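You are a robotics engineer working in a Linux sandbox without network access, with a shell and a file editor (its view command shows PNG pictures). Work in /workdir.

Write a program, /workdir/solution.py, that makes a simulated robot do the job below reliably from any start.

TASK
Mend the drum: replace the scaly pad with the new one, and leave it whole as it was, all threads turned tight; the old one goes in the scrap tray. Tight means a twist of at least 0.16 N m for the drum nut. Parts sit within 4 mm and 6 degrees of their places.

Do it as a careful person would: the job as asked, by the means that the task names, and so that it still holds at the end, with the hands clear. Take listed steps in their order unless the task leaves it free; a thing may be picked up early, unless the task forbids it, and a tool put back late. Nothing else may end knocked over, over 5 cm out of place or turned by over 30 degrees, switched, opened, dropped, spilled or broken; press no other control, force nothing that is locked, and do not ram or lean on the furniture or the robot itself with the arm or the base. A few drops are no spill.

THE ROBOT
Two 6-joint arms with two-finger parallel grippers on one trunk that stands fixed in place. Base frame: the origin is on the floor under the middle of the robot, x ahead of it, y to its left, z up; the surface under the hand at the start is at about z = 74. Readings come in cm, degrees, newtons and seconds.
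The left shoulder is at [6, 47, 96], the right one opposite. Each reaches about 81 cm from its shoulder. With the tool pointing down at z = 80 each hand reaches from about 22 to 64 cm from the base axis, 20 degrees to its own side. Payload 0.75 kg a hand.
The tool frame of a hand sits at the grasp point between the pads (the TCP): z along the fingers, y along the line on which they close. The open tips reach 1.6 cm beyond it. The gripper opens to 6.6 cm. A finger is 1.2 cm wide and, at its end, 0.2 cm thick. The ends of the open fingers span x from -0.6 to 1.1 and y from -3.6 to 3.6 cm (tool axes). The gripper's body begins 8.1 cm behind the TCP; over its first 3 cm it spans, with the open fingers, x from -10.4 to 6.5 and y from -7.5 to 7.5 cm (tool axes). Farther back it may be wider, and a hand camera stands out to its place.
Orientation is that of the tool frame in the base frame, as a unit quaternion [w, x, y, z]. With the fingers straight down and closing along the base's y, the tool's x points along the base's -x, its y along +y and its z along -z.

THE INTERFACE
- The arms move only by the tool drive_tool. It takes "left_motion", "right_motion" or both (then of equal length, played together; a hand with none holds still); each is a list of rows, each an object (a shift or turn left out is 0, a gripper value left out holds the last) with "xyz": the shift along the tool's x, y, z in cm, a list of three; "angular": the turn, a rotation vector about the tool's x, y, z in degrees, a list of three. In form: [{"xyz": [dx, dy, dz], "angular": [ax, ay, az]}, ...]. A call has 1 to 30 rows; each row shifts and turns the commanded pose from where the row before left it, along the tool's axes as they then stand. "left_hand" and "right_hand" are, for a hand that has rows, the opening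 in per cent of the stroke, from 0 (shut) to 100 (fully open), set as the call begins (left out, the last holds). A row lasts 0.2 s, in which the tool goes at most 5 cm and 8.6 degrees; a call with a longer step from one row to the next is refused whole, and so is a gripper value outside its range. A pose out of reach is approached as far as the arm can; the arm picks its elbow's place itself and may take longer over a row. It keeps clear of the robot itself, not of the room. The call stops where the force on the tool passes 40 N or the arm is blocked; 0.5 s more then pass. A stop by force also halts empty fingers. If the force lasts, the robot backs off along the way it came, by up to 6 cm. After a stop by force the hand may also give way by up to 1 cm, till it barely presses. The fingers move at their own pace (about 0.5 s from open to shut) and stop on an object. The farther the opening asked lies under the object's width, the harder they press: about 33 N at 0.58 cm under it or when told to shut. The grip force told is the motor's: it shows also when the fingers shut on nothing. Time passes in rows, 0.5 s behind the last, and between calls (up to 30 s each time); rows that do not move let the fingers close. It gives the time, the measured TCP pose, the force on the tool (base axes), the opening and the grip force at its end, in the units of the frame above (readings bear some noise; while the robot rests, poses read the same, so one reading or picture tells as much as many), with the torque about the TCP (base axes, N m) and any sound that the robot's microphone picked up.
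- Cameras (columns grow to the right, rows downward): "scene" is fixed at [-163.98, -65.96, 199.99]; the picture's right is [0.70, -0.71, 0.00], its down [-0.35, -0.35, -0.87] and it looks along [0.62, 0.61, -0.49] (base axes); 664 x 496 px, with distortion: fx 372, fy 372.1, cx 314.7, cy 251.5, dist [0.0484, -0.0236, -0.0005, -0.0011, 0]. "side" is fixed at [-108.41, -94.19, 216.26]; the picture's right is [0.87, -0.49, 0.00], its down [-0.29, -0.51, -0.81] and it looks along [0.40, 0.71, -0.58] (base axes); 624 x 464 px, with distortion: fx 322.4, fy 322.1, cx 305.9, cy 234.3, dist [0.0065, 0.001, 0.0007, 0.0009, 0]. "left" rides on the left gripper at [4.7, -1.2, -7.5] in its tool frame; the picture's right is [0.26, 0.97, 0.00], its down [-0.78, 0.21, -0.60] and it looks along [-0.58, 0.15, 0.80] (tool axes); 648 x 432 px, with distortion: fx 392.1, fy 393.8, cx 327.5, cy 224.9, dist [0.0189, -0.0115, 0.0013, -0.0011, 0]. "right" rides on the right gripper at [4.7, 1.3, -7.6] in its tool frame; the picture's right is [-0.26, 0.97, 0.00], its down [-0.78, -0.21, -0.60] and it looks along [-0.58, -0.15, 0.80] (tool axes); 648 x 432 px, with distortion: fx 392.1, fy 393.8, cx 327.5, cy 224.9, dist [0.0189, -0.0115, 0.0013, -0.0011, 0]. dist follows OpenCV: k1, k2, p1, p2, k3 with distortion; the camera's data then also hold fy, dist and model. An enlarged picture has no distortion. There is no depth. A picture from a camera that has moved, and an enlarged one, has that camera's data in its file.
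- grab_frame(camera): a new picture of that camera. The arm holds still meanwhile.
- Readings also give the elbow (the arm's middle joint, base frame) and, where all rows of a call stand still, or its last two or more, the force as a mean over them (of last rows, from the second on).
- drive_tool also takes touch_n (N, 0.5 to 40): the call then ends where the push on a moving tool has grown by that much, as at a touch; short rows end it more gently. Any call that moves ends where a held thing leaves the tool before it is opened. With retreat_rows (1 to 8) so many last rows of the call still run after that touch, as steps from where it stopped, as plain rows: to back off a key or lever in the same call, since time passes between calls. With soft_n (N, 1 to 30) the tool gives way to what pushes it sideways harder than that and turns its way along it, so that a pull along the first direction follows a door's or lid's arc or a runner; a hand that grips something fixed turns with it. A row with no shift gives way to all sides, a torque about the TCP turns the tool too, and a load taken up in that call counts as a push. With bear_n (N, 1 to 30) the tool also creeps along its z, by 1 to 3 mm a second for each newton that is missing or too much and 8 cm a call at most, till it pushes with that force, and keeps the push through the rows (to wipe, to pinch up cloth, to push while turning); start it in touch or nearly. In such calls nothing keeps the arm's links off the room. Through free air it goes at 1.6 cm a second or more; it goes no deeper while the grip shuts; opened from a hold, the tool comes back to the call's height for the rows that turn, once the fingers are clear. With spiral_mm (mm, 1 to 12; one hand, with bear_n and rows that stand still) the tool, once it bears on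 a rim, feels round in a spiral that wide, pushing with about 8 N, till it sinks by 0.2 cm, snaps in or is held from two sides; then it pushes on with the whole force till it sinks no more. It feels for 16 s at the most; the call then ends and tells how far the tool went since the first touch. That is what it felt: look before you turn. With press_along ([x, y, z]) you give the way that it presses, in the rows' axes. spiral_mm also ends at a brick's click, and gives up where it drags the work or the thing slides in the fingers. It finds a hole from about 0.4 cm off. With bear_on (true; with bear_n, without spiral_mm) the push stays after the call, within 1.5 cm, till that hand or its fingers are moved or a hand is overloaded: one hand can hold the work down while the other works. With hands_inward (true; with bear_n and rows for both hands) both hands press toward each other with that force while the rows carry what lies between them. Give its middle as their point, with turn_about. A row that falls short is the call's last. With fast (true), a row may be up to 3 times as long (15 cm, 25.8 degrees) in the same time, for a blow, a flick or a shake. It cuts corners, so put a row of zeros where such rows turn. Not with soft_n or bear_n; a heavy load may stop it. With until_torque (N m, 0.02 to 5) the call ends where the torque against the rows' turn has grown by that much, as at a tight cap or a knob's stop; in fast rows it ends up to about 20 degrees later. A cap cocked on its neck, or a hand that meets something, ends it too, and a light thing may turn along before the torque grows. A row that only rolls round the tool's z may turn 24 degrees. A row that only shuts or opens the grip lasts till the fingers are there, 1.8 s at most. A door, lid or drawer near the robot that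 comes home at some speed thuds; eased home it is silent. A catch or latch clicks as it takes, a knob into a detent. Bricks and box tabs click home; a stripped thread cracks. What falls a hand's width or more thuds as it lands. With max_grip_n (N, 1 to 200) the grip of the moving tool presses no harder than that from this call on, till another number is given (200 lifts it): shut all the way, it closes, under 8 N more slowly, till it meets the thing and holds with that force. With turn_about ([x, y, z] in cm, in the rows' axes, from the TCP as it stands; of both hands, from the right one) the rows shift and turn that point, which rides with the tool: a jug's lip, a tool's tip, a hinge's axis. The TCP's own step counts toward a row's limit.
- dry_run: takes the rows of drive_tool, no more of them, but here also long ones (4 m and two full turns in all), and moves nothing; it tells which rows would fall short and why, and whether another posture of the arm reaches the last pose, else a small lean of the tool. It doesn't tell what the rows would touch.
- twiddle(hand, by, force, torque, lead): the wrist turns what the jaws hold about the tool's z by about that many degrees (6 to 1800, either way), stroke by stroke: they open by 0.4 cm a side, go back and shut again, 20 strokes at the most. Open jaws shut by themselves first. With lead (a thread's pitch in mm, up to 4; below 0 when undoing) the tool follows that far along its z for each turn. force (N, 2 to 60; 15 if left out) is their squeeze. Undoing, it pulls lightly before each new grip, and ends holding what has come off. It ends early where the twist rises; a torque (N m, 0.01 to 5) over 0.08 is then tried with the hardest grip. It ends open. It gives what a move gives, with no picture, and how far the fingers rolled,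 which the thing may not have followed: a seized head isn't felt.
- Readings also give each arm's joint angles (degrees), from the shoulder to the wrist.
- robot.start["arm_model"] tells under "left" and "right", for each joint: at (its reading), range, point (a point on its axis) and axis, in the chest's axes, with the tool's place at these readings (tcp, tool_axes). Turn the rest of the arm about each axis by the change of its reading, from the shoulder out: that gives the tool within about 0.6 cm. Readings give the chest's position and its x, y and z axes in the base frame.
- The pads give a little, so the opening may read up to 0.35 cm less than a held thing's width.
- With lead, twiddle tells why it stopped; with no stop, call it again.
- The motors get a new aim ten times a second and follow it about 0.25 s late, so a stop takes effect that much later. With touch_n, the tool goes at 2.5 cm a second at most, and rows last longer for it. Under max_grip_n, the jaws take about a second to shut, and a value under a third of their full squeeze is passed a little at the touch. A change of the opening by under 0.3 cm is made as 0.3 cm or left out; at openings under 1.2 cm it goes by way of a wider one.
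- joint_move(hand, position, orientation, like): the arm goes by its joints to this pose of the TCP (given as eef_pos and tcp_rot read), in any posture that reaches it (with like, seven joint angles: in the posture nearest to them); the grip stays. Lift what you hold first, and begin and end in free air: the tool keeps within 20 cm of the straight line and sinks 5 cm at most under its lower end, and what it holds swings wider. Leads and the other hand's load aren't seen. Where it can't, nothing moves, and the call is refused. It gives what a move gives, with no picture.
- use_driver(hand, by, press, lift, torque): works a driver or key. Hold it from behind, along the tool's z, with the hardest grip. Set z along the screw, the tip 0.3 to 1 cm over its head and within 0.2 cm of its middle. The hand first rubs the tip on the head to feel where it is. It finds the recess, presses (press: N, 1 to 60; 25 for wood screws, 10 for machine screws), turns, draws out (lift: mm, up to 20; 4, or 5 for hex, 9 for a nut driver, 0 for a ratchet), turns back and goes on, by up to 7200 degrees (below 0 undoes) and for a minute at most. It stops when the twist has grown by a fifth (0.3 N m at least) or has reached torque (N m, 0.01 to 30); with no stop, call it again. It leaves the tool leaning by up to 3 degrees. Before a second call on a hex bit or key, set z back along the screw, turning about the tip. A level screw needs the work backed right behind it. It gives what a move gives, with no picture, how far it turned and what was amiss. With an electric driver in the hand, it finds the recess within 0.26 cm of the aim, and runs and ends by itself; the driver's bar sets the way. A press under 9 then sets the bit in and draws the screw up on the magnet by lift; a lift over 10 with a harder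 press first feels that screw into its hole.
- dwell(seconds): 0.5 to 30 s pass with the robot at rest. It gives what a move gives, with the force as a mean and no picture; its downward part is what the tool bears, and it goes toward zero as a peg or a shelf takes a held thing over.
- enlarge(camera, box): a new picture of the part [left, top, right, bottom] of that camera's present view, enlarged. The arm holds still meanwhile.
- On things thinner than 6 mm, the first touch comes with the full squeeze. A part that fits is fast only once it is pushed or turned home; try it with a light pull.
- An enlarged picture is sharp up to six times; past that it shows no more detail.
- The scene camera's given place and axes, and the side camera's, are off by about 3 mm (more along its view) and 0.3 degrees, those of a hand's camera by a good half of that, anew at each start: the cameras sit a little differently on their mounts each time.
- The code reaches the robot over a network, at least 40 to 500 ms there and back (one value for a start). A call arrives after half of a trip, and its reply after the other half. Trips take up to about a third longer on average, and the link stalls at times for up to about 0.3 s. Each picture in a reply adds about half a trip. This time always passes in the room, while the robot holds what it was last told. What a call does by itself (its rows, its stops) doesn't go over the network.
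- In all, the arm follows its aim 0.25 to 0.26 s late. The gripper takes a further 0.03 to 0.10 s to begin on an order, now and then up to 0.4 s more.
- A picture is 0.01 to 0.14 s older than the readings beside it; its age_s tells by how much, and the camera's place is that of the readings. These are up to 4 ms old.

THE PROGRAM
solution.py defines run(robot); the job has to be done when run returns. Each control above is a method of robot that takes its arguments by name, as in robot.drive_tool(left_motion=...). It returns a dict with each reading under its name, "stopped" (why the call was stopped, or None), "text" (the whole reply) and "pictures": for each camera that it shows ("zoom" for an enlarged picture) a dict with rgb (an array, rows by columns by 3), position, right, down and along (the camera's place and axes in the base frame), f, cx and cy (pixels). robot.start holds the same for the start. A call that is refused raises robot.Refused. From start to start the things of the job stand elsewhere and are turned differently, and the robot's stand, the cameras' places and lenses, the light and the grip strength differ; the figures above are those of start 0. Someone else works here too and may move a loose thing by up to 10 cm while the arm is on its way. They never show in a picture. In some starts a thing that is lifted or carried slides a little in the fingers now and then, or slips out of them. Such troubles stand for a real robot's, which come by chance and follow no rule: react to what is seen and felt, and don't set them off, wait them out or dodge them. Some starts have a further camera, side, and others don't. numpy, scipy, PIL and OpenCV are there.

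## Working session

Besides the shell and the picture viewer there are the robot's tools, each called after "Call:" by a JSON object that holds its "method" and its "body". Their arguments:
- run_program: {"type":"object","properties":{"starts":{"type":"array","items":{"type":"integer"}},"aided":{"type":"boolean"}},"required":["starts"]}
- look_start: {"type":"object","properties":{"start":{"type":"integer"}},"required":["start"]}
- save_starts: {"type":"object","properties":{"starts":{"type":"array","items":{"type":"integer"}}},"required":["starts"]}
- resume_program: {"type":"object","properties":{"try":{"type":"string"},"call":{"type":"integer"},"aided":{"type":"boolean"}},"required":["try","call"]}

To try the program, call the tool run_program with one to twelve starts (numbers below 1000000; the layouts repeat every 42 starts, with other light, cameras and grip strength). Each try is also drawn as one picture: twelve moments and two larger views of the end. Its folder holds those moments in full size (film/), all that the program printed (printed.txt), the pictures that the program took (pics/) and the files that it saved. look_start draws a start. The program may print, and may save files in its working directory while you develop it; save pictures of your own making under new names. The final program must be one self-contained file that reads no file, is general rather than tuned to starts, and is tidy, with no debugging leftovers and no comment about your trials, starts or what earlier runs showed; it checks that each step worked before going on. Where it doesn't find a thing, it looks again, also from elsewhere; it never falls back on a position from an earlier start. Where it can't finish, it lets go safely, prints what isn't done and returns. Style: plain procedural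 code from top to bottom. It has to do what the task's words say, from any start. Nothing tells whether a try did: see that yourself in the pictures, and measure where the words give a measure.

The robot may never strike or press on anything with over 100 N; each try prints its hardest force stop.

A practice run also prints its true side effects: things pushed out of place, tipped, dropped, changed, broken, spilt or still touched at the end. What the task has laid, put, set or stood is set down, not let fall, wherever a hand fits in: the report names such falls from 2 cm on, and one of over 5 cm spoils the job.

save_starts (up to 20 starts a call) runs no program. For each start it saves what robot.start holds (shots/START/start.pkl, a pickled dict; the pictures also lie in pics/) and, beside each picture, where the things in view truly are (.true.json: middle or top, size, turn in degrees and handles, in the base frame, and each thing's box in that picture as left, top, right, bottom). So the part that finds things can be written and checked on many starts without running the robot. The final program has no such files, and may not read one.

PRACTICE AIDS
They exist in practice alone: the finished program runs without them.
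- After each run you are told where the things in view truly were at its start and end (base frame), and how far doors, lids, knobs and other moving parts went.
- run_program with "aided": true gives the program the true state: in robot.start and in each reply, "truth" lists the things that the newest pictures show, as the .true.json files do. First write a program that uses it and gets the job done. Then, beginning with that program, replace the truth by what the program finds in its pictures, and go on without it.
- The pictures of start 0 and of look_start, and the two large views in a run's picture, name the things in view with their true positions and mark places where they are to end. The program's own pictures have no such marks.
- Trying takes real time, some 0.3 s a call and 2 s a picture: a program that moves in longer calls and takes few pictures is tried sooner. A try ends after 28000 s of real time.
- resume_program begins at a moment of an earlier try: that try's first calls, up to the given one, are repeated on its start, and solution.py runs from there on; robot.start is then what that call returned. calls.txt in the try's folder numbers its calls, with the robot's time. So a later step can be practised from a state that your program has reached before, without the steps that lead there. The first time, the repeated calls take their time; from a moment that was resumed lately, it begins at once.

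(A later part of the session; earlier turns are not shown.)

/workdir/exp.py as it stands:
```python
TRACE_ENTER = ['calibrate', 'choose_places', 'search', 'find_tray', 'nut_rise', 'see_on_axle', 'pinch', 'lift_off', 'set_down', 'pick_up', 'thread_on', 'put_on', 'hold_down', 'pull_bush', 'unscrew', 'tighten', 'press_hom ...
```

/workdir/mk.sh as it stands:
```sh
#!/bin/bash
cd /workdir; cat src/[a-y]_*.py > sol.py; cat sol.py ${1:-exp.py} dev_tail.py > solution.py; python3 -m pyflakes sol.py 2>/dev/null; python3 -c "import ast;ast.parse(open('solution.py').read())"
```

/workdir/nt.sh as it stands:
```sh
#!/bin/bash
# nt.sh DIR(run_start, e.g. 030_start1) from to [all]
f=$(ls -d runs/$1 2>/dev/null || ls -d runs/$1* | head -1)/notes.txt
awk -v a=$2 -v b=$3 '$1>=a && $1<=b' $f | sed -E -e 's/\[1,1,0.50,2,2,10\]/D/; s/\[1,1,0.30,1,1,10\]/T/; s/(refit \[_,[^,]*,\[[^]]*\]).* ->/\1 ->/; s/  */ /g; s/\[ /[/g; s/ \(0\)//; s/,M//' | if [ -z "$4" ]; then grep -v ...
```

View /workdir/runs/066_start150/film.png

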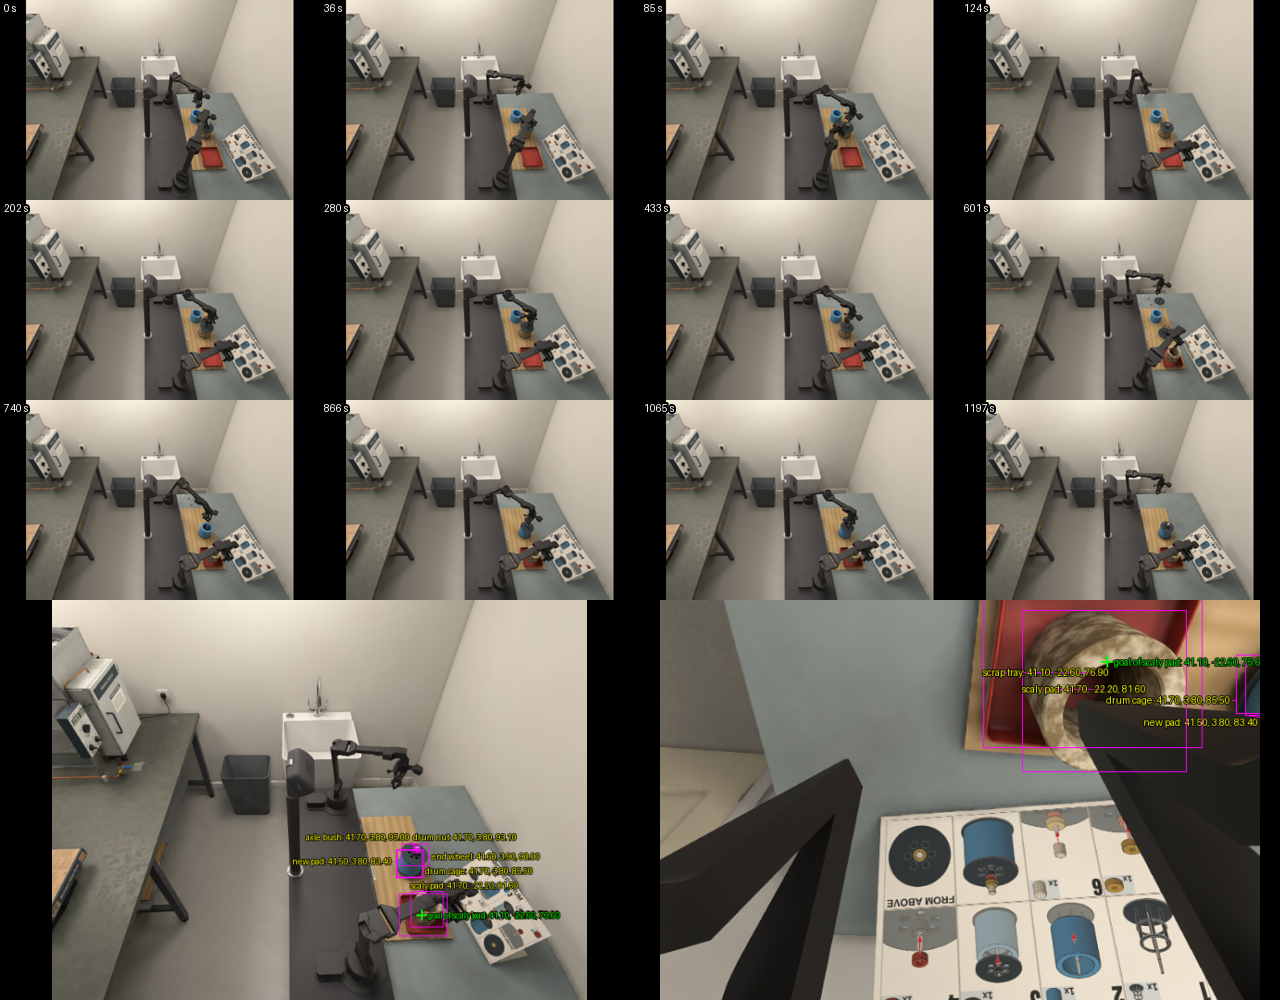

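```bash
cd /workdir; ./nt.sh 066_start150 118 228 all | grep -v " > \| travel \|nudge" | cut -c1-150 | head -120
```

```text
 118 171.7 roll [left,-300,0.12] -> True (1) j5 -149 twist -0.07 load -1.1 [42.35 4.34 94.38]
 119 173.2 grip [left,4.38] -> 4.42 (1) 0.00
 120 176.5 roll [left,300.19] -> True (1) j5 149 twist 0.05 load -0.2 [42.34 4.29 94.96]
 122 179.1 settle [left,[42.34 4.36 94.35],0.12,0.20,6] -> None (2) miss [-0.03 -0.02 -0.19] [-0.1 0.3 0.2]
 123 180.6 grip [left,0] -> 2.85 (1) 32.40
 124 183.9 roll [left,-300,0.12] -> True (1) j5 -151 twist -0.10 load -4.1 [42.46 4.48 94.39]
 125 185.4 grip [left,4.38] -> 4.35 (1) 0.00
 126 188.7 roll [left,301.36] -> True (1) j5 149 twist 0.01 load 0.9 [42.55 4.26 94.58]
 132 196.9 settle [left,[42.34 4.36 94.46],0.12,0.20,6] -> None (6) miss [0.03 -0.16 0.69] [-0.6 -0.2 0.2]
 133 198.4 grip [left,0] -> 2.78 (1) 33.00
 134 201.7 roll [left,-300,0.12] -> True (1) j5 -151 twist -0.07 load -0.5 [42.38 4.17 95.18]
 135 203.2 grip [left,4.38] -> 4.42 (1) 0.00
 136 206.5 roll [left,301.12] -> True (1) j5 149 twist 0.05 load -0.7 [42.38 4.1 95.62]
 140 212.3 settle [left,[42.34 4.36 94.56],0.12,0.20,6] -> None (4) miss [-0.1 0.05 -0.16] [0.4 0. 0.3]
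 141 213.8 grip [left,0] -> 2.75 (1) 33.50
 142 217.1 roll [left,-300,0.12] -> True (1) j5 -151 twist -0.08 load -0.2 [42.42 4.23 94.71]
 143 218.6 grip [left,4.38] -> 4.42 (1) 0.00
 144 221.9 roll [left,301.29] -> True (1) j5 149 twist 0.05 load -1.0 [42.43 4.2 95.1 ]
 146 224.5 settle [left,[42.34 4.36 94.67],0.12,0.20,6] -> None (2) miss [-0.01 0.03 -0.11] [-0. -0. 0.3]
 147 226.0 grip [left,0] -> 2.91 (1) 32.90
 148 229.3 roll [left,-300,0.12] -> True (1) j5 -150 twist -0.06 load -0.1 [42.36 4.43 94.76]
 149 230.8 grip [left,4.38] -> 4.42 (1) 0.00
 150 234.1 roll [left,301.11] -> True (1) j5 149 twist 0.03 load -1.4 [42.23 4.41 95.12]
 152 236.8 settle [left,[42.34 4.36 94.77],0.12,0.20,6] -> None (2) miss [0.03 -0.06 0.04] [-0.2 -0.2 -0. ]
 153 238.5 grip [left,0] -> 2.72 (1) 32.50
 154 241.8 roll [left,-300,0.12] -> True (1) j5 -150 twist -0.01 load -1.2 [42.39 4.38 95.06]
 155 243.2 grip [left,4.38] -> 4.42 (1) 0.00
 156 246.5 roll [left,301.09] -> True (1) j5 149 twist 0.03 load 0.4 [42.5 4.19 95.57]
 157 248.1 settle [left,[42.34 4.36 94.85],0.12,0.20,6] -> None (1) miss [-0.05 0.03 -0.12] [0.4 0.3 -0.8]
 158 249.6 grip [left,0] -> 2.85 (1) 32.70
 159 249.6 !! ['stopped in row 8 (left hand): the held thing left the tool; the commanded pose is now the measured one']
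 159 252.3 x roll Trouble('the drum nut slipped out of the fingers')
 159 252.3 x unscrew Trouble('the drum nut slipped out of the fingers')
 159 252.3 x park Trouble('the drum nut slipped out of the fingers')
 160 253.8 free_hand -> None (1) 
 164 259.4 choose_places -> None (4) 
 166 264.2 locate [_,end wheel,[42.34 4.36 88.55],2.50,D,_] -> <[42.59 4.25 88.59] t[0.1 -0.1] seen 0.65 sup 0.95> end wheel [41.6, 3.9, 90.0] t0
 166 264.2 see_on_axle -> <[42.59 4.25 88.59] t[0.1 -0.1] seen 0.65 sup 0.95> (2) 
 168 265.7 locate [_,end wheel,[42.6 4.24 88.59],2,D,_] -> <[42.68 4.14 88.69] t[0. -0.] seen 0.81 sup 0.92> end wheel [41.6, 3.9, 90.0] t0
 168 265.7 nut_rise -> 0.77 (2) 
 171 270.8 roll [left,148.01] -> True (1) j5 149 twist -0.01 load 0.7 [42.72 3.85 94.99]
 177 278.9 settle [left,[42.6 4.24 94.86],0.12,0.20,6] -> None (6) miss [0.22 -0.15 0.13] [-0.4 -0.8 0.4]
 178 280.4 grip [left,0] -> 2.78 (1) 32.80
 179 280.4 !! ['stopped in row 5 (left hand): the held thing left the tool; the commanded pose is now the measured one']
 179 282.4 x roll Trouble('the drum nut slipped out of the fingers')
 179 282.4 x unscrew Trouble('the drum nut slipped out of the fingers')
 179 282.4 x park Trouble('the drum nut slipped out of the fingers')
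 180 284.0 free_hand -> None (1) 
 184 289.8 choose_places -> None (4) 
 186 294.4 locate [_,end wheel,[42.6 4.24 88.59],2.50,D,_] -> <[42.45 4.17 88.57] t[0.3 0.2] seen 0.60 sup 0.93> end wheel [41.6, 3.8, 90.0] t0
 186 294.4 see_on_axle -> <[42.45 4.17 88.57] t[0.3 0.2] seen 0.60 sup 0.93> (2) 
 188 295.9 locate [_,end wheel,[42.48 4.19 88.57],2,D,_] -> <[42.7 4.05 88.66] t[0.1 0.1] seen 0.82 sup 0.94> end wheel [41.6, 3.8, 90.0] t0
 188 295.9 nut_rise -> 0.73 (2) 
 191 301.1 roll [left,147.63] -> True (1) j5 149 twist 0.03 load 0.6 [42.81 3.98 94.88]
 194 305.0 settle [left,[42.48 4.19 94.8 ],0.12,0.20,6] -> None (3) miss [-0.07 0.02 -0.19] [-0. 0.5 0.3]
 195 306.5 grip [left,0] -> 2.88 (1) 33.00
 196 309.8 roll [left,-300,0.12] -> True (1) j5 -151 twist -0.02 load -0.9 [42.44 4.35 95.13]
 197 311.3 grip [left,4.38] -> 4.38 (1) 0.00
 198 314.6 roll [left,300.99] -> True (1) j5 149 twist 0.02 load 0.8 [42.54 4.23 94.92]
 198 314.6 settle [left,[42.48 4.19 94.87],0.12,0.20,6] -> None miss [0.06 0.04 0.05] [-0.4 0.3 0. ]
 199 316.1 grip [left,0] -> 2.69 (1) 33.40
 200 316.1 !! ['stopped in row 6 (left hand): the held thing left the tool; the commanded pose is now the measured one']
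 200 318.5 x roll Trouble('the drum nut slipped out of the fingers')
 200 318.5 x unscrew Trouble('the drum nut slipped out of the fingers')
 200 318.5 x park Trouble('the drum nut slipped out of the fingers')
 201 320.2 free_hand -> None (1) 
 205 326.1 choose_places -> None (4) 
 207 330.8 locate [_,end wheel,[42.48 4.19 88.57],2.50,D,_] -> <[42.53 4.3 88.53] t[0.2 -0.2] seen 0.59 sup 0.94> end wheel [41.6, 3.9, 90.0] t0
 207 330.8 see_on_axle -> <[42.53 4.3 88.53] t[0.2 -0.2] seen 0.59 sup 0.94> (2) 
 209 332.3 locate [_,end wheel,[42.55 4.29 88.53],2,D,_] -> <[42.65 4.16 88.68] t[0.1 0. ] seen 0.82 sup 0.93> end wheel [41.6, 3.9, 90.0] t0
 209 332.3 nut_rise -> 0.75 (2) 
 212 337.4 roll [left,147.69] -> True (1) j5 149 twist -0.00 load 0.8 [42.91 4.19 94.89]
 218 345.2 settle [left,[42.55 4.29 94.78],0.12,0.20,6] -> None (6) miss [-0.18 0.15 -0.37] [0.6 0.3 0.2]
 219 346.7 grip [left,0] -> 2.78 (1) 32.90
 220 350.0 roll [left,-300,0.12] -> True (1) j5 -151 twist -0.02 load -0.4 [42.34 4.38 94.65]
 221 351.7 grip [left,4.38] -> 4.38 (1) 0.00
 222 355.1 roll [left,301.15] -> True (1) j5 149 twist 0.02 load -1.2 [42.31 4.35 94.65]
 224 357.7 settle [left,[42.55 4.29 94.83],0.12,0.20,6] -> None (2) miss [0.02 -0.09 0.18] [-0.4 -0.1 -0.5]
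 225 359.2 grip [left,0] -> 2.88 (1) 32.80
 226 362.5 roll [left,-300,0.12] -> True (1) j5 -150 twist -0.03 load 0.1 [42.58 4.2 95. ]
 227 364.0 grip [left,4.38] -> 4.38 (1) 0.00
 228 367.3 roll [left,300.10] -> True (1) j5 149 twist 0.02 load -0.3 [42.6 4.21 94.54]
```

```bash
cd /workdir; cat mkinj2.sh; ls *.py; cat inj2.py 2>/dev/null | head -70
```

```text
#!/bin/bash
cd /workdir; (head -1 exp.py; echo "SEED, COUNT, CHOICE = $1, $2, '$3'.split()"; cat inj2.py) > exp2.py; ./mk.sh exp2.py
an1.py
an10.py
an2.py
an3.py
an4.py
an5.py
an6.py
an7.py
an8.py
an9.py
b1.py
b2.py
b3.py
b4.py
b5.py
b6.py
base.py
bund.py
common1.py
ctl1.py
dev.py
dev_tail.py
ed.py
ev.py
exp.py
exp1.py
exp2.py
exp3.py
exp_r.py
exp_tools.py
grips.py
inj.py
inj2.py
inj3.py
jt.py
kin.py
lib.py
mkexp.py
mont.py
rolls.py
show.py
sol.py
solution.py
state.py
strokes.py
t.py
t1.py
t2.py
t3.py
t4.py
t5.py
t6.py
t7.py
t8.py
t9.py
top.py
tr.py
tw.py
tw2.py
vis0.py
wds.py
PLAN = []
_drive = drive
def drive(arm, rows, opening=None, **options):
    if not hasattr(link, 'rng'):
        link.rng = np.random.default_rng(int(link.robot.start['pictures']['scene']['rgb'].sum()) + SEED)
        PLAN.extend(link.rng.choice(CHOICE, COUNT, replace=False))
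    for name in PLAN:
        part, phase = {'old': (OLD_PAD, 'stand_pad'), 'new': (PAD, 'slip_on'), 'bush': (BUSH, 'thread_on'), 'nut': (NUT, 'thread_on'), 'collar': (COLLAR, 'thread_on'), 'wheel': (WHEEL, 'thread_on'),
                       'bush1': (BUSH, 'set_down'), 'nut1': (NUT, 'set_down'), 'collar1': (COLLAR, 'set_down'), 'wheel1': (WHEEL, 'set_down')}[name]
        if arm.holds and arm.holds.part is part and phase in STACK and len(rows) > 7 and held_foot(arm)[2] > 95 and abs(pose(arm)[1][2] @ rows[3]['xyz']) < 1:
            PLAN.remove(name); k = int(link.rng.integers(1, len(rows) - 1)); M, H = arm.name + '_motion', arm.name + '_hand'
            link.robot.drive_tool(**{M: rows[:k]}); link.robot.drive_tool(**{M: rows[k:k + 3], H: 55.})
            link.now = link.robot.drive_tool(**{M: [{}] * 4, H: 0., 'max_grip_n': 200})
            t = link.robot.truth.get(part.name, {})
            print('INJECT', name, '%d/%d' % (k, len(rows)), 'call', link.robot.n, t.get('centre'), t.get('tilt')); note('INJECT', name)
            rows = [{}]
            break
    return _drive(arm, rows, opening, **options)
```

```bash
cd /workdir; ./mkinj2.sh 21 2 "old new wheel wheel1"; grep -n "SEED, COUNT" solution.py
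```

```text
1902:SEED, COUNT, CHOICE = 21, 2, 'old new wheel wheel1'.split()
```

Call:
{"method": "run_program", "body": {"starts": [159,160,161,162,163,164,165,168,169,170,171,172], "aided": true}}

```text
start 159: the program ran to its end; ended at 1192 s after 792 calls; force stops 0; side effects: none; picture: runs/067_start159/film.png
truly, at the start (base frame, cm): new pad middle [36.3, 15.1, 81.2], turned 105.0 degrees; end wheel middle [36.5, -6.0, 90.0], turned -90.0 degrees; thrust collar middle [36.5, -6.0, 91.9], turned -90.0 degrees; drum nut middle [36.5, -6.0, 93.1], turned -90.0 degrees; axle bush middle [36.5, -6.0, 95.0], turned -90.0 degrees; scaly pad middle [36.5, -6.0, 83.4], turned -90.0 degrees; scrap top [36.0, -32.5, 75.6], turned -90.0 degrees; drum cage middle [36.5, -6.0, 85.5], turned -90.0 degrees; scrap tray middle [36.0, -32.5, 76.9], turned -90.0 degrees; drum kit board middle [32.0, -6.0, 75.5], turned -90.0 degrees
truly, at the end (base frame, cm): new pad middle [36.4, -6.1, 83.4], turned 105.0 degrees; end wheel middle [36.5, -6.0, 90.0], turned -99.0 degrees; drum nut middle [36.5, -6.0, 93.1], turned -27.0 degrees; axle bush middle [36.5, -6.0, 95.0], turned -86.0 degrees; scaly pad middle [35.9, -33.0, 81.6], turned -88.0 degrees; scrap top [36.0, -32.5, 75.6], turned -90.0 degrees; scrap tray middle [36.0, -32.5, 76.9], turned -90.0 degrees; drum leaflet middle [66.4, -29.9, 87.3], turned -80.0 degrees; drum cage middle [36.5, -6.0, 85.5], turned -92.0 degrees
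INJECT new 2/11 call 327 [36.7, 11.0, 81.2] 0
Mishap: the new pad slipped out of the fingers
INJECT wheel 3/19 call 395 [45.5, -51.0, 75.4] 0
Mishap: the end wheel slipped out of the fingers
Mishap: the drum nut slipped out of the fingers
The drum is mended.
calls 792 clock 1191.4 cpu 29

start 160: the program ran to its end; ended at 655 s after 479 calls; force stops 0; side effects: dr pad old was dropped, not set down; picture: runs/067_start160/film.png
truly, at the start (base frame, cm): new pad middle [43.8, 23.7, 81.2], turned 56.0 degrees; end wheel middle [36.5, -1.0, 90.0], turned -90.0 degrees; drum nut middle [36.5, -1.0, 93.1], turned -90.0 degrees; scaly pad middle [36.5, -1.0, 83.4], turned -90.0 degrees; scrap top [36.0, -27.5, 75.6], turned -90.0 degrees; drum cage middle [36.5, -1.0, 85.5], turned -90.0 degrees; drum kit board middle [32.0, -1.0, 75.5], turned -90.0 degrees; scrap tray middle [36.0, -27.5, 76.9], turned -90.0 degrees
truly, at the end (base frame, cm): new pad middle [43.8, 23.7, 81.2], turned 56.0 degrees; end wheel middle [38.0, -51.2, 75.4], turned -153.0 degrees; thrust collar middle [44.5, -61.7, 74.5], turned -165.0 degrees; drum nut middle [52.2, -59.0, 74.7], turned -81.0 degrees; axle bush middle [30.6, -61.1, 74.9], turned -176.0 degrees; scaly pad middle [53.7, -9.0, 80.2], turned -155.0 degrees; scrap top [36.0, -27.5, 75.6], turned -90.0 degrees; drum cage middle [36.5, -1.0, 85.5], turned -90.0 degrees; drum kit board middle [32.0, -1.0, 75.5], turned -90.0 degrees; scrap tray middle [36.0, -27.5, 76.9], turned -90.0 degrees
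INJECT old 4/14 call 299 [51.2, -11.9, 80.8] 96
Mishap: the scaly pad slipped out of the fingers
Mishap: the right arm was stopped on its way to [ 27. -24. 109.]
Mishap: the scaly pad lies where it cannot be gripped
Mishap: the scaly pad lies where it cannot be gripped
Mishap: the scaly pad lies where it cannot be gripped
Mishap: the scaly pad lies where it cannot be gripped
Mishap: the scaly pad lies where it cannot be gripped
Mishap: the scaly pad lies where it cannot be gripped
Stopped, as the scaly pad lies where it cannot be gripped.
Not done: put the scaly pad into the tray; fit the new pad; put back the end wheel; put back the thrust collar; put back the drum nut; tighten the drum nut; put back the axle bush
calls 479 clock 655.5 cpu 107

start 161: the program ran to its end; ended at 637 s after 472 calls; force stops 0; side effects: dr pad old was dropped, not set down; picture: runs/067_start161/film.png
truly, at the start (base frame, cm): new pad middle [33.9, 37.5, 81.2], turned 37.0 degrees; end wheel middle [36.5, 9.0, 90.0], turned -90.0 degrees; thrust collar middle [36.5, 9.0, 91.9], turned -90.0 degrees; drum nut middle [36.5, 9.0, 93.1], turned -90.0 degrees; scaly pad middle [36.5, 9.0, 83.4], turned -90.0 degrees; scrap top [36.0, -17.5, 75.6], turned -90.0 degrees; drum cage middle [36.5, 9.0, 85.5], turned -90.0 degrees; scrap tray middle [36.0, -17.5, 76.9], turned -90.0 degrees; drum kit board middle [32.0, 9.0, 75.5], turned -90.0 degrees
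truly, at the end (base frame, cm): new pad middle [33.9, 37.5, 81.2], turned 37.0 degrees; end wheel middle [49.8, 64.6, 75.4], turned 0.0 degrees; drum nut middle [35.9, 62.5, 74.7], turned 93.0 degrees; scaly pad middle [58.3, 2.4, 80.1], turned 4.0 degrees; scrap top [36.0, -17.5, 75.6], turned -90.0 degrees; scrap tray middle [36.0, -17.5, 76.9], turned -90.0 degrees; drum cage middle [36.5, 9.0, 85.5], turned -91.0 degrees; drum kit board middle [32.0, 9.0, 75.5], turned -90.0 degrees
INJECT wheel1 13/18 call 256 [48.2, 47.5, 76.1] 10
Mishap: the end wheel slipped out of the fingers
INJECT old 3/14 call 422 [58.3, 2.4, 80.1] 90
Mishap: the scaly pad slipped out of the fingers
Mishap: the scaly pad lies where it cannot be gripped
Mishap: the scaly pad lies where it cannot be gripped
Mishap: the scaly pad lies where it cannot be gripped
Mishap: the scaly pad lies where it cannot be gripped
Mishap: the scaly pad lies where it cannot be gripped
Mishap: the scaly pad lies where it cannot be gripped
Mishap: the scaly pad lies where it cannot be gripped
Stopped, as the scaly pad lies where it cannot be gripped.
Not done: put the scaly pad into the tray; fit the new pad; put back the end wheel; put back the thrust collar; put back the drum nut; tighten the drum nut; put back the axle bush
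calls 472 clock 636.8 cpu 36

start 162: the program ran to its end; ended at 827 s after 536 calls; force stops 0; side effects: none; picture: runs/067_start162/film.png
truly, at the start (base frame, cm): new pad middle [37.0, 29.6, 81.2], turned 82.0 degrees; end wheel middle [36.5, -1.0, 90.0], turned -90.0 degrees; scaly pad middle [36.5, -1.0, 83.4], turned -90.0 degrees; scrap top [36.0, -27.5, 75.6], turned -90.0 degrees; drum cage middle [36.5, -1.0, 85.5], turned -90.0 degrees; drum kit board middle [32.0, -1.0, 75.5], turned -90.0 degrees; scrap tray middle [36.0, -27.5, 76.9], turned -90.0 degrees
truly, at the end (base frame, cm): new pad middle [36.5, -0.8, 83.4], turned 82.0 degrees; end wheel middle [38.2, -16.3, 77.7], turned 97.0 degrees; thrust collar middle [37.4, -46.0, 74.5], turned -143.0 degrees; drum nut middle [33.9, -59.8, 74.7], turned -133.0 degrees; axle bush middle [34.3, -52.6, 74.9], turned -157.0 degrees; scaly pad middle [35.9, -28.4, 81.6], turned -22.0 degrees; scrap top [36.0, -27.5, 75.6], turned -90.0 degrees; drum cage middle [36.5, -0.9, 85.5], turned -89.0 degrees; scrap tray middle [36.0, -27.5, 76.9], turned -90.0 degrees; drum kit board middle [32.0, -1.0, 75.5], turned -90.0 degrees; drum leaflet middle [67.4, -27.2, 87.3], turned -105.0 degrees
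Mishap: the drum nut slipped out of the fingers
INJECT old 1/14 call 333 [37.6, -3.3, 91.3] 24
Mishap: the scaly pad slipped out of the fingers
INJECT wheel 17/19 call 446 [38.2, -16.3, 77.7] 156
Mishap: the end wheel slipped out of the fingers
Mishap: the end wheel lies where it cannot be gripped
Mishap: the end wheel lies where it cannot be gripped
Mishap: the end wheel lies where it cannot be gripped
Mishap: the end wheel lies where it cannot be gripped
Mishap: the end wheel lies where it cannot be gripped
Mishap: the end wheel lies where it cannot be gripped
Mishap: the end wheel lies where it cannot be gripped
Stopped, as the end wheel lies where it cannot be gripped.
Not done: put back the end wheel; put back the thrust collar; put back the drum nut; tighten the drum nut; put back the axle bush
calls 536 clock 827.0 cpu 26

start 163: the program ran to its end; ended at 866 s after 578 calls; force stops 0; side effects: none; picture: runs/067_start163/film.png
truly, at the start (base frame, cm): new pad middle [51.4, 28.7, 81.2], turned -165.0 degrees; end wheel middle [41.5, 4.0, 90.0], turned -90.0 degrees; thrust collar middle [41.5, 4.0, 91.9], turned -90.0 degrees; drum nut middle [41.5, 4.0, 93.1], turned -90.0 degrees; axle bush middle [41.5, 4.0, 95.0], turned -90.0 degrees; scaly pad middle [41.5, 4.0, 83.4], turned -90.0 degrees; scrap top [41.0, -22.5, 75.6], turned -90.0 degrees; drum cage middle [41.5, 4.0, 85.5], turned -90.0 degrees; drum kit board middle [37.0, 4.0, 75.5], turned -90.0 degrees; scrap tray middle [41.0, -22.5, 76.9], turned -90.0 degrees
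truly, at the end (base frame, cm): new pad middle [41.4, 4.0, 83.4], turned -168.0 degrees; end wheel middle [33.5, 16.5, 76.6], turned 157.0 degrees; drum nut middle [34.8, 62.4, 74.7], turned 102.0 degrees; axle bush middle [34.1, 54.6, 74.9], turned -29.0 degrees; scaly pad middle [41.3, -23.1, 81.6], turned -115.0 degrees; scrap top [41.0, -22.5, 75.6], turned -90.0 degrees; drum cage middle [41.5, 4.0, 85.5], turned -90.0 degrees; scrap tray middle [41.0, -22.5, 76.9], turned -90.0 degrees; drum kit board middle [37.0, 4.0, 75.5], turned -90.0 degrees; drum leaflet middle [70.1, -18.2, 87.3], turned -87.0 degrees
INJECT wheel1 1/18 call 250 [42.0, 6.9, 93.5] 47
Mishap: the end wheel slipped out of the fingers
Left for later: the end wheel lies where it cannot be gripped
INJECT old 7/14 call 301 [44.9, -8.7, 83.2] 26
Mishap: the scaly pad slipped out of the fingers
Mishap: the end wheel was not found
Mishap: the end wheel was not found
Mishap: the end wheel was not found
Mishap: the end wheel was not found
Mishap: the end wheel was not found
Mishap: the end wheel was not found
Mishap: the end wheel was not found
Mishap: the end wheel was not found
Stopped, as the end wheel was not found.
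Not done: put back the end wheel; put back the thrust collar; put back the drum nut; tighten the drum nut; put back the axle bush
calls 578 clock 865.4 cpu 58

start 164: the program ran to its end; ended at 1026 s after 718 calls; force stops 0; side effects: dr pad old was dropped, not set down; picture: runs/067_start164/film.png
truly, at the start (base frame, cm): new pad middle [36.5, 14.0, 81.2], turned -132.0 degrees; end wheel middle [36.5, -6.0, 90.0], turned -90.0 degrees; thrust collar middle [36.5, -6.0, 91.9], turned -90.0 degrees; drum nut middle [36.5, -6.0, 93.1], turned -90.0 degrees; axle bush middle [36.5, -6.0, 95.0], turned -90.0 degrees; scaly pad middle [36.5, -6.0, 83.4], turned -90.0 degrees; scrap top [36.0, -32.5, 75.6], turned -90.0 degrees; drum cage middle [36.5, -6.0, 85.5], turned -90.0 degrees; scrap tray middle [36.0, -32.5, 76.9], turned -90.0 degrees; drum kit board middle [32.0, -6.0, 75.5], turned -90.0 degrees; drum leaflet middle [68.3, -33.5, 87.3], turned -104.0 degrees
truly, at the end (base frame, cm): new pad middle [36.4, -6.0, 83.4], turned -136.0 degrees; end wheel middle [36.5, -6.0, 90.0], turned -90.0 degrees; drum nut middle [36.5, -6.0, 93.1], turned 32.0 degrees; axle bush middle [36.5, -6.0, 95.0], turned -89.0 degrees; scaly pad middle [35.9, -32.5, 81.6], turned -80.0 degrees; scrap top [36.0, -32.5, 75.6], turned -90.0 degrees; scrap tray middle [36.0, -32.5, 76.9], turned -90.0 degrees; drum leaflet middle [68.3, -33.5, 87.3], turned -104.0 degrees; drum cage middle [36.5, -6.0, 85.5], turned -92.0 degrees
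INJECT old 12/14 call 259 [38.3, -29.4, 81.6] 0
Mishap: the scaly pad slipped out of the fingers
INJECT new 1/10 call 314 [36.7, 12.0, 81.2] 0
Mishap: the new pad slipped out of the fingers
The drum is mended.
calls 718 clock 1025.6 cpu 25

start 165: the program ran to its end; ended at 1596 s after 910 calls; force stops 0; side effects: none; picture: runs/067_start165/film.png
truly, at the start (base frame, cm): new pad middle [37.9, 23.4, 81.2], turned 66.0 degrees; end wheel middle [36.5, 4.0, 90.0], turned -90.0 degrees; thrust collar middle [36.5, 4.0, 91.9], turned -90.0 degrees; drum nut middle [36.5, 4.0, 93.1], turned -90.0 degrees; axle bush middle [36.5, 4.0, 95.0], turned -90.0 degrees; scaly pad middle [36.5, 4.0, 83.4], turned -90.0 degrees; scrap top [36.0, -22.5, 75.6], turned -90.0 degrees; drum cage middle [36.5, 4.0, 85.5], turned -90.0 degrees; scrap tray middle [36.0, -22.5, 76.9], turned -90.0 degrees; drum kit board middle [32.0, 4.0, 75.5], turned -90.0 degrees
truly, at the end (base frame, cm): new pad middle [36.4, 4.0, 83.4], turned 60.0 degrees; end wheel middle [36.5, 4.0, 90.0], turned 72.0 degrees; thrust collar middle [36.5, 4.0, 91.9], turned -86.0 degrees; drum nut middle [36.5, 4.0, 93.1], turned 12.0 degrees; axle bush middle [36.5, 4.0, 95.0], turned -90.0 degrees; scaly pad middle [36.2, -22.8, 81.6], turned -90.0 degrees; scrap top [36.0, -22.5, 75.6], turned -90.0 degrees; drum leaflet middle [59.3, -30.4, 87.3], turned -90.0 degrees; scrap tray middle [36.0, -22.5, 76.9], turned -90.0 degrees; drum cage middle [36.5, 4.0, 85.5], turned -92.0 degrees
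INJECT wheel1 4/18 call 248 [39.4, 16.0, 89.1] 8
Mishap: the end wheel slipped out of the fingers
Mishap: the end wheel was not found
Mishap: the end wheel was not found
Mishap: the end wheel was not found
Left for later: the end wheel lies where it cannot be gripped
INJECT wheel 17/20 call 503 [39.0, 23.5, 76.6] 180
Mishap: the end wheel slipped out of the fingers
The drum is mended.
calls 910 clock 1595.8 cpu 41

start 168: the program ran to its end; ended at 680 s after 410 calls; force stops 0; side effects: none; picture: runs/067_start168/film.png
truly, at the start (base frame, cm): new pad middle [49.1, 24.1, 81.2], turned -151.0 degrees; end wheel middle [41.5, -6.0, 90.0], turned -90.0 degrees; scaly pad middle [41.5, -6.0, 83.4], turned -90.0 degrees; scrap top [41.0, -32.5, 75.6], turned -90.0 degrees; drum cage middle [41.5, -6.0, 85.5], turned -90.0 degrees; drum kit board middle [37.0, -6.0, 75.5], turned -90.0 degrees; scrap tray middle [41.0, -32.5, 76.9], turned -90.0 degrees
truly, at the end (base frame, cm): new pad middle [78.4, -4.7, 80.1], turned 129.0 degrees; end wheel middle [44.7, -59.9, 75.4], turned 13.0 degrees; thrust collar middle [36.3, -51.3, 74.5], turned -146.0 degrees; drum nut middle [33.2, -64.5, 74.7], turned -55.0 degrees; axle bush middle [32.9, -57.5, 74.9], turned -159.0 degrees; scaly pad middle [40.9, -32.4, 81.6], turned -89.0 degrees; scrap top [41.0, -32.5, 75.6], turned -90.0 degrees; drum cage middle [41.5, -6.0, 85.5], turned -89.0 degrees; scrap tray middle [41.0, -32.5, 76.9], turned -90.0 degrees; drum kit board middle [37.0, -6.0, 75.5], turned -90.0 degrees; drum leaflet middle [70.1, -36.6, 87.3], turned -104.0 degrees
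INJECT wheel1 9/19 call 245 [43.4, -31.5, 77.9] 13
Mishap: the end wheel slipped out of the fingers
INJECT new 14/16 call 386 [69.3, 6.3, 80.1] 90
Mishap: the new pad slipped out of the fingers
Mishap: the new pad was not found
Mishap: the new pad was not found
Mishap: the new pad was not found
Mishap: the new pad was not found
Mishap: the new pad was not found
Mishap: the new pad was not found
Mishap: the new pad was not found
Stopped, as the new pad was not found.
Not done: fit the new pad; put back the end wheel; put back the thrust collar; put back the drum nut; tighten the drum nut; put back the axle bush
calls 410 clock 679.9 cpu 17

start 169: the program ran to its end; ended at 1886 s after 1287 calls; force stops 0; side effects: dr wheel was dropped, not set down; picture: runs/067_start169/film.png
truly, at the start (base frame, cm): new pad middle [35.4, 11.8, 81.2], turned -90.0 degrees; end wheel middle [36.5, -6.0, 90.0], turned -90.0 degrees; thrust collar middle [36.5, -6.0, 91.9], turned -90.0 degrees; drum nut middle [36.5, -6.0, 93.1], turned -90.0 degrees; axle bush middle [36.5, -6.0, 95.0], turned -90.0 degrees; scaly pad middle [36.5, -6.0, 83.4], turned -90.0 degrees; scrap top [36.0, -32.5, 75.6], turned -90.0 degrees; drum cage middle [36.5, -6.0, 85.5], turned -90.0 degrees; drum kit board middle [32.0, -6.0, 75.5], turned -90.0 degrees; scrap tray middle [36.0, -32.5, 76.9], turned -90.0 degrees
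truly, at the end (base frame, cm): new pad middle [36.5, -6.1, 83.4], turned 152.0 degrees; end wheel middle [36.5, -6.1, 90.0], turned 73.0 degrees; axle bush middle [36.5, -6.0, 95.0], turned -154.0 degrees; scaly pad middle [35.2, -33.7, 81.6], turned -89.0 degrees; scrap top [35.5, -32.4, 75.6], turned -92.0 degrees; scrap tray middle [35.5, -32.4, 76.9], turned -92.0 degrees; drum leaflet middle [66.1, -37.0, 87.3], turned -74.0 degrees; drum cage middle [36.5, -6.0, 85.5], turned -92.0 degrees
INJECT new 6/10 call 317 [40.5, 7.2, 81.3] 90
Mishap: the new pad slipped out of the fingers
INJECT wheel 16/19 call 416 [41.2, -18.3, 78.0] 173
Mishap: the end wheel slipped out of the fingers
Mishap: the end wheel came loose in the fingers
Mishap: the right arm could not get to [ 50. -60. 102.]
Mishap: the end wheel came loose in the fingers
Mishap: the right arm could not get to [ 50. -60. 102.]
The drum is mended.
calls 1287 clock 1885.8 cpu 54

start 170: the program ran to its end; ended at 1070 s after 811 calls; force stops 0; side effects: dr pad old was dropped, not set down; picture: runs/067_start170/film.png
truly, at the start (base frame, cm): new pad middle [31.6, 13.1, 81.2], turned -7.0 degrees; end wheel middle [36.5, -6.0, 90.0], turned -90.0 degrees; thrust collar middle [36.5, -6.0, 91.9], turned -90.0 degrees; drum nut middle [36.5, -6.0, 93.1], turned -90.0 degrees; scaly pad middle [36.5, -6.0, 83.4], turned -90.0 degrees; scrap top [36.0, -32.5, 75.6], turned -90.0 degrees; drum cage middle [36.5, -6.0, 85.5], turned -90.0 degrees; scrap tray middle [36.0, -32.5, 76.9], turned -90.0 degrees; drum kit board middle [32.0, -6.0, 75.5], turned -90.0 degrees; drum leaflet middle [66.0, -36.0, 87.3], turned -99.0 degrees
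truly, at the end (base frame, cm): new pad middle [36.4, -6.0, 83.4], turned -90.0 degrees; end wheel middle [36.5, -6.0, 90.0], turned -96.0 degrees; drum nut middle [36.5, -6.0, 93.1], turned 1.0 degrees; scaly pad middle [35.9, -32.7, 81.6], turned -78.0 degrees; scrap top [36.0, -32.5, 75.6], turned -90.0 degrees; scrap tray middle [36.0, -32.5, 76.9], turned -90.0 degrees; drum leaflet middle [66.0, -36.0, 87.3], turned -99.0 degrees; drum cage middle [36.5, -6.0, 85.5], turned -91.0 degrees
INJECT old 12/14 call 290 [37.1, -29.4, 81.6] 0
Mishap: the scaly pad slipped out of the fingers
INJECT new 4/10 call 348 [42.1, 15.5, 81.4] 90
Mishap: the new pad slipped out of the fingers
The drum is mended.
calls 811 clock 1070.3 cpu 37

start 171: the program ran to its end; ended at 667 s after 353 calls; force stops 0; side effects: dr pad old was dropped, not set down; picture: runs/067_start171/film.png
truly, at the start (base frame, cm): new pad middle [41.5, 21.0, 81.2], turned -139.0 degrees; end wheel middle [41.5, 4.0, 90.0], turned -90.0 degrees; thrust collar middle [41.5, 4.0, 91.9], turned -90.0 degrees; drum nut middle [41.5, 4.0, 93.1], turned -90.0 degrees; axle bush middle [41.5, 4.0, 95.0], turned -90.0 degrees; scaly pad middle [41.5, 4.0, 83.4], turned -90.0 degrees; scrap top [41.0, -22.5, 75.6], turned -90.0 degrees; drum cage middle [41.5, 4.0, 85.5], turned -90.0 degrees; drum kit board middle [37.0, 4.0, 75.5], turned -90.0 degrees; scrap tray middle [41.0, -22.5, 76.9], turned -90.0 degrees
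truly, at the end (base frame, cm): new pad middle [41.5, 21.0, 81.2], turned -139.0 degrees; end wheel middle [49.4, 54.4, 75.4], turned -28.0 degrees; thrust collar middle [37.8, 49.4, 74.5], turned -33.0 degrees; drum nut middle [36.1, 59.0, 74.7], turned 89.0 degrees; axle bush middle [30.4, 63.1, 74.9], turned -7.0 degrees; scaly pad middle [60.4, -2.4, 80.1], turned -174.0 degrees; scrap top [41.0, -22.5, 75.6], turned -90.0 degrees; scrap tray middle [41.0, -22.5, 76.9], turned -90.0 degrees; drum leaflet middle [71.3, -21.0, 87.3], turned -106.0 degrees; drum cage middle [41.5, 4.0, 85.5], turned -91.0 degrees; drum kit board middle [37.0, 4.0, 75.5], turned -90.0 degrees
INJECT old 3/14 call 295 [60.4, -2.4, 80.1] 90
Mishap: the scaly pad slipped out of the fingers
Mishap: the scaly pad was not found
Mishap: the scaly pad was not found
Mishap: the scaly pad was not found
Mishap: the scaly pad was not found
Mishap: the scaly pad was not found
Mishap: the scaly pad was not found
Mishap: the scaly pad was not found
Stopped, as the scaly pad was not found.
Not done: put the scaly pad into the tray; fit the new pad; put back the end wheel; put back the thrust collar; put back the drum nut; tighten the drum nut; put back the axle bush
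calls 353 clock 666.6 cpu 77

start 172: the program ran to its end; ended at 1493 s after 1050 calls; force stops 0; side effects: dr pad old was dropped, not set down; picture: runs/067_start172/film.png
truly, at the start (base frame, cm): new pad middle [39.0, 31.8, 81.2], turned 137.0 degrees; end wheel middle [36.5, 4.0, 90.0], turned -90.0 degrees; thrust collar middle [36.5, 4.0, 91.9], turned -90.0 degrees; drum nut middle [36.5, 4.0, 93.1], turned -90.0 degrees; axle bush middle [36.5, 4.0, 95.0], turned -90.0 degrees; scaly pad middle [36.5, 4.0, 83.4], turned -90.0 degrees; scrap top [36.0, -22.5, 75.6], turned -90.0 degrees; drum cage middle [36.5, 4.0, 85.5], turned -90.0 degrees; drum kit board middle [32.0, 4.0, 75.5], turned -90.0 degrees; scrap tray middle [36.0, -22.5, 76.9], turned -90.0 degrees
truly, at the end (base frame, cm): new pad middle [36.4, 3.9, 83.4], turned 102.0 degrees; end wheel middle [36.5, 4.0, 90.0], turned -84.0 degrees; thrust collar middle [36.4, 4.0, 91.9], turned -83.0 degrees; drum nut middle [36.5, 4.0, 93.1], turned 16.0 degrees; axle bush middle [36.5, 4.0, 95.0], turned -94.0 degrees; scaly pad middle [36.2, -21.8, 81.6], turned 96.0 degrees; scrap top [36.0, -22.5, 75.6], turned -90.0 degrees; scrap tray middle [36.0, -22.5, 76.9], turned -90.0 degrees; drum cage middle [36.5, 4.0, 85.5], turned -93.0 degrees; drum leaflet middle [69.5, -21.0, 87.3], turned -105.0 degrees
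INJECT old 11/14 call 283 [34.8, -26.1, 83.2] 71
Mishap: the scaly pad slipped out of the fingers
INJECT new 10/14 call 346 [40.9, 20.1, 81.3] 90
Mishap: the new pad slipped out of the fingers
Mishap: the axle bush did not go onto the axle
The drum is mended.
calls 1050 clock 1492.8 cpu 49
```

```bash
cd /workdir; ./mk.sh; grep -n "thread_on\|x put" runs/067_start172/notes.txt | tail -12 | cut -c1-150; a=$(grep "x thread_on" runs/067_start172/notes.txt | head -1 | awk '{print $1}'); ./nt.sh 067_start172 $((a-190)) $((a+60)) all | grep -v " travel \| > \|ease" | cut -c1-160 | head -80
```

```text
545: 437  703.8   > thread_on [left]
553: 454  727.7   thread_on  -> None (17) 
608: 495  780.6   > thread_on [left]
617: 510  801.6   thread_on  -> None (15) 
659: 540  841.3   > thread_on [left]
668: 554  862.2   thread_on  -> None (14) 
837: 709 1074.8   > thread_on [left]
910: 974 1389.0   x thread_on Trouble('the axle bush did not go onto the axle')
911: 974 1389.0  x put_on Trouble('the axle bush did not go onto the axle')
912: 974 1389.0 x put_back Trouble('the axle bush did not go onto the axle')
949:1003 1430.2   > thread_on [left]
958:1020 1455.2   thread_on  -> None (17) 
 785 1167.8 dive [left,1.13] -> False (8) [36.34 3.72 97.77] load 3.1
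 794 1176.5 refit [_,axle bush,[36.32 3.83 99.27] -> <[36.32 3.83 99.27] t[-0.1 -0.1] seen 0.46 sup 0.91> axle bush [36.5, 4.0, 100.2] t0
 794 1176.5 see_held [left,_] -> None [0.26 -0. 2.18] [-9.3 0.2]
 794 1176.5 locate [_,end wheel,[36.31 3.84 88.63],1.50,D,_] -> <[36.32 3.79 88.63] t[0.1 -0.1] seen 0.41 sup 0.94> end wheel [36.5, 4.0, 90.0] t0
 801 1186.3 settle [left,[36.26 3.85 98.23],0.05,0.20,8] -> None (6) miss [-0.03 0.01 0.01] [-0. 0.4 -0.2]
 806 1192.0 dive [left,1.01] -> False (5) [36.11 3.79 97.88] load 2.6
 812 1199.0 settle [left,[36.43 3.62 98.23],0.05,0.20,8] -> None (1) miss [-0.01 0.01 0.14] [-0.1 0.1 -0.3]
 817 1204.7 dive [left,1.14] -> False (5) [36.58 3.37 97.86] load 3.2
 826 1215.6 settle [left,[36.1 4.08 98.23],0.05,0.20,8] -> None (3) miss [0.02 0.04 -0.11] [0.1 -0. -0.4]
 832 1222.3 dive [left,0.89] -> False (6) [36.17 4.24 97.85] load 2.4
 845 1238.2 settle [left,[36.51 3.79 98.23],0.05,0.20,8] -> None (8) miss [-0.06 0.02 -0.03] [0. -0. 0.]
 851 1245.0 dive [left,0.97] -> False (6) [36.63 3.73 97.88] load 2.9
 859 1254.7 settle [left,[36.02 3.92 98.23],0.05,0.20,8] -> None (2) miss [0.03 0.01 0.11] [0.4 -0.2 -0.1]
 866 1262.6 dive [left,1.11] -> False (7) [36.02 3.87 97.87] load 4.6
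 875 1271.3 refit [_,axle bush,[36.17 3.72 99.29] -> <[36.17 3.72 99.29] t[0.3 0.2] seen 0.47 sup 0.94> axle bush [36.4, 3.9, 100.2] t0
 875 1271.3 see_held [left,_] -> None [0.26 -0. 2.18] [-9.3 0.1]
 875 1271.3 locate [_,end wheel,[36.32 3.78 88.63],1.50,D,_] -> <[36.32 3.81 88.67] t[0.1 -0.1] seen 0.42 sup 0.96> end wheel [36.5, 4.0, 90.0] t0
 878 1276.0 settle [left,[36.24 3.62 98.26],0.05,0.20,8] -> None (2) miss [0. 0.01 -0.17] [0.1 0.2 0.1]
 886 1285.1 dive [left,0.83] -> False (8) [36.22 3.56 97.88] load 3.5
 900 1302.6 settle [left,[36.29 4.13 98.26],0.05,0.20,8] -> None (8) miss [-0.05 -0.04 0.22] [-0.1 0.2 -0.3]
 909 1312.7 dive [left,1.22] -> False (9) [36.44 3.9 97.73] load 2.5
 917 1322.5 settle [left,[36.49 4.03 98.26],0.05,0.20,8] -> None (3) miss [0.02 0.02 -0.09] [0.1 -0.3 -0.3]
 921 1327.0 dive [left,0.91] -> False (4) [36.51 4.13 97.88] load 2.6
 929 1336.7 settle [left,[36.04 3.71 98.26],0.05,0.20,8] -> None (3) miss [-0.03 -0.03 -0.14] [-0.5 0. 0.2]
 932 1340.2 dive [left,0.86] -> False (3) [35.98 3.69 97.86] load 2.4
 944 1355.3 settle [left,[36.51 3.53 98.26],0.05,0.20,8] -> None (7) miss [0.03 -0.03 0.03] [-0. -0.2 0.2]
 948 1359.8 dive [left,1.04] -> False (4) [36.53 3.49 97.86] load 2.4
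 957 1368.5 refit [_,axle bush,[36.28 3.74 99.3 ] -> <[36.28 3.75 99.31] t[-0. -0.1] seen 0.47 sup 0.94> axle bush [36.5, 4.0, 100.2] t0
 957 1368.5 see_held [left,_] -> None [0.26 0. 2.18] [-9.3 0.1]
 957 1368.5 locate [_,end wheel,[36.32 3.8 88.67],1.50,D,_] -> <[36.32 3.77 88.64] t[0.1 -0. ] seen 0.41 sup 0.94> end wheel [36.5, 4.0, 90.0] t0
 960 1373.2 settle [left,[36.04 4.19 98.23],0.05,0.20,8] -> None (2) miss [-0.03 0.03 -0. ] [0.1 0.1 -0.5]
 968 1382.3 dive [left,1.00] -> False (8) [36.07 4.25 97.89] load 2.6
 974 1389.0 x thread_on Trouble('the axle bush did not go onto the axle')
 974 1389.0 x put_on Trouble('the axle bush did not go onto the axle')
 974 1389.0 x put_back Trouble('the axle bush did not go onto the axle')
 978 1397.0 refit [_,axle bush,[34.44 55.59 78.27] -> <[34.44 55.59 78.26] t[0.3 -0.1] seen 0.47 sup 0.89> axle bush [34.3, 55.9, 79.0] t1
 978 1397.0 see_held [left,_] -> None [0.26 -0. 2.19] [-9.4 0.1]
 986 1406.8 dive [left,2.50] -> False (7) [33.73 55.01 76.36] load 2.4
 989 1410.6 grip [left,3.60] -> 3.56 (1) 0.10
 990 1412.2 let_go -> None (4) 
 990 1412.2 set_down -> None (15) 
 991 1413.7 grip [left,4.56] -> 4.55 (1) 0.10
 992 1416.6 free_hand -> None (18) 
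 994 1418.9 locate [_,axle bush,[33.81 54.99 74.18],3] -> <[33.75 54.96 74.25] t[-0.7 0.1] seen 1.00 sup 1.00> axle bush [33.7, 55.3, 74.9] t0
 995 1420.6 settle [left,[33.79 54.97 77.97],0.20,0.50,3] -> None miss [0.1 -0.02 0.06] [-0.2 -0.3 0.4]
 995 1420.6 hover -> None (1) 
 996 1420.6 refit [_,axle bush,[33.75 54.96 74.25] -> <[33.79 54.96 74.27] t[-0.6 0. ] seen 1.00 sup 0.98> axle bush [33.7, 55.3, 74.9] t0
1000 1426.7 settle [left,[33.79 54.97 76.47],0.08,0.12,8,2.20] -> None (4) miss [-0.04 -0.04 -0.03] [-0.3 -0.1 0.7]
1001 1428.3 grip [left,0] -> 1.56 (1) 32.80
1001 1428.3 pinch -> None (5) 
1003 1430.2 refit [_,axle bush,[33.99 55.08 78.49] -> <[34.09 55.11 78.44] t[-0.6 -0.3] seen 0.47 sup 0.89> axle bush [33.9, 55.4, 79.3] t0
1003 1430.2 see_held [left,_] -> None [0.28 0. 2.23] [-9.4 -0. ]
1003 1430.2 pick_up -> None (11) 
1006 1437.3 refit [_,axle bush,[36.63 4.04 97.85] -> <[36.62 4.05 97.85] t[0.3 -1.9] seen 0.45 sup 0.94> axle bush [36.8, 4.1, 98.8] t2
1006 1437.3 see_held [left,_] -> None [0.29 0. 2.23] [-9.4 -0. ]
1006 1437.3 locate [_,end wheel,[36.34 3.77 88.64],1.50,D,_] -> <[36.31 3.91 88.62] t[0.1 -0.1] seen 0.46 sup 0.94> end wheel [36.5, 4.0, 90.0] t0
1015 1449.3 settle [left,[36.27 3.96 98.26],0.05,0.20,8] -> None (8) miss [0.02 -0.05 0.01] [-0.2 -0.1 -0.1]
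1020 1455.2 dive [left,1.01] -> True (5) [36.3 3.86 97.04] load 0.1
1020 1455.2 thread_on -> None (17) 
1021 1456.5 settle [left,[36.27 3.96 97.03],0.07,0.40,3] -> None (1) miss [0.02 -0. -0.2 ] [0.4 0.4 -0. ]
1029 1465.5 dive [left,1.50] -> False (8) [36.31 3.93 96.46] load 2.5
1029 1465.5 put_on -> None (26) 
```

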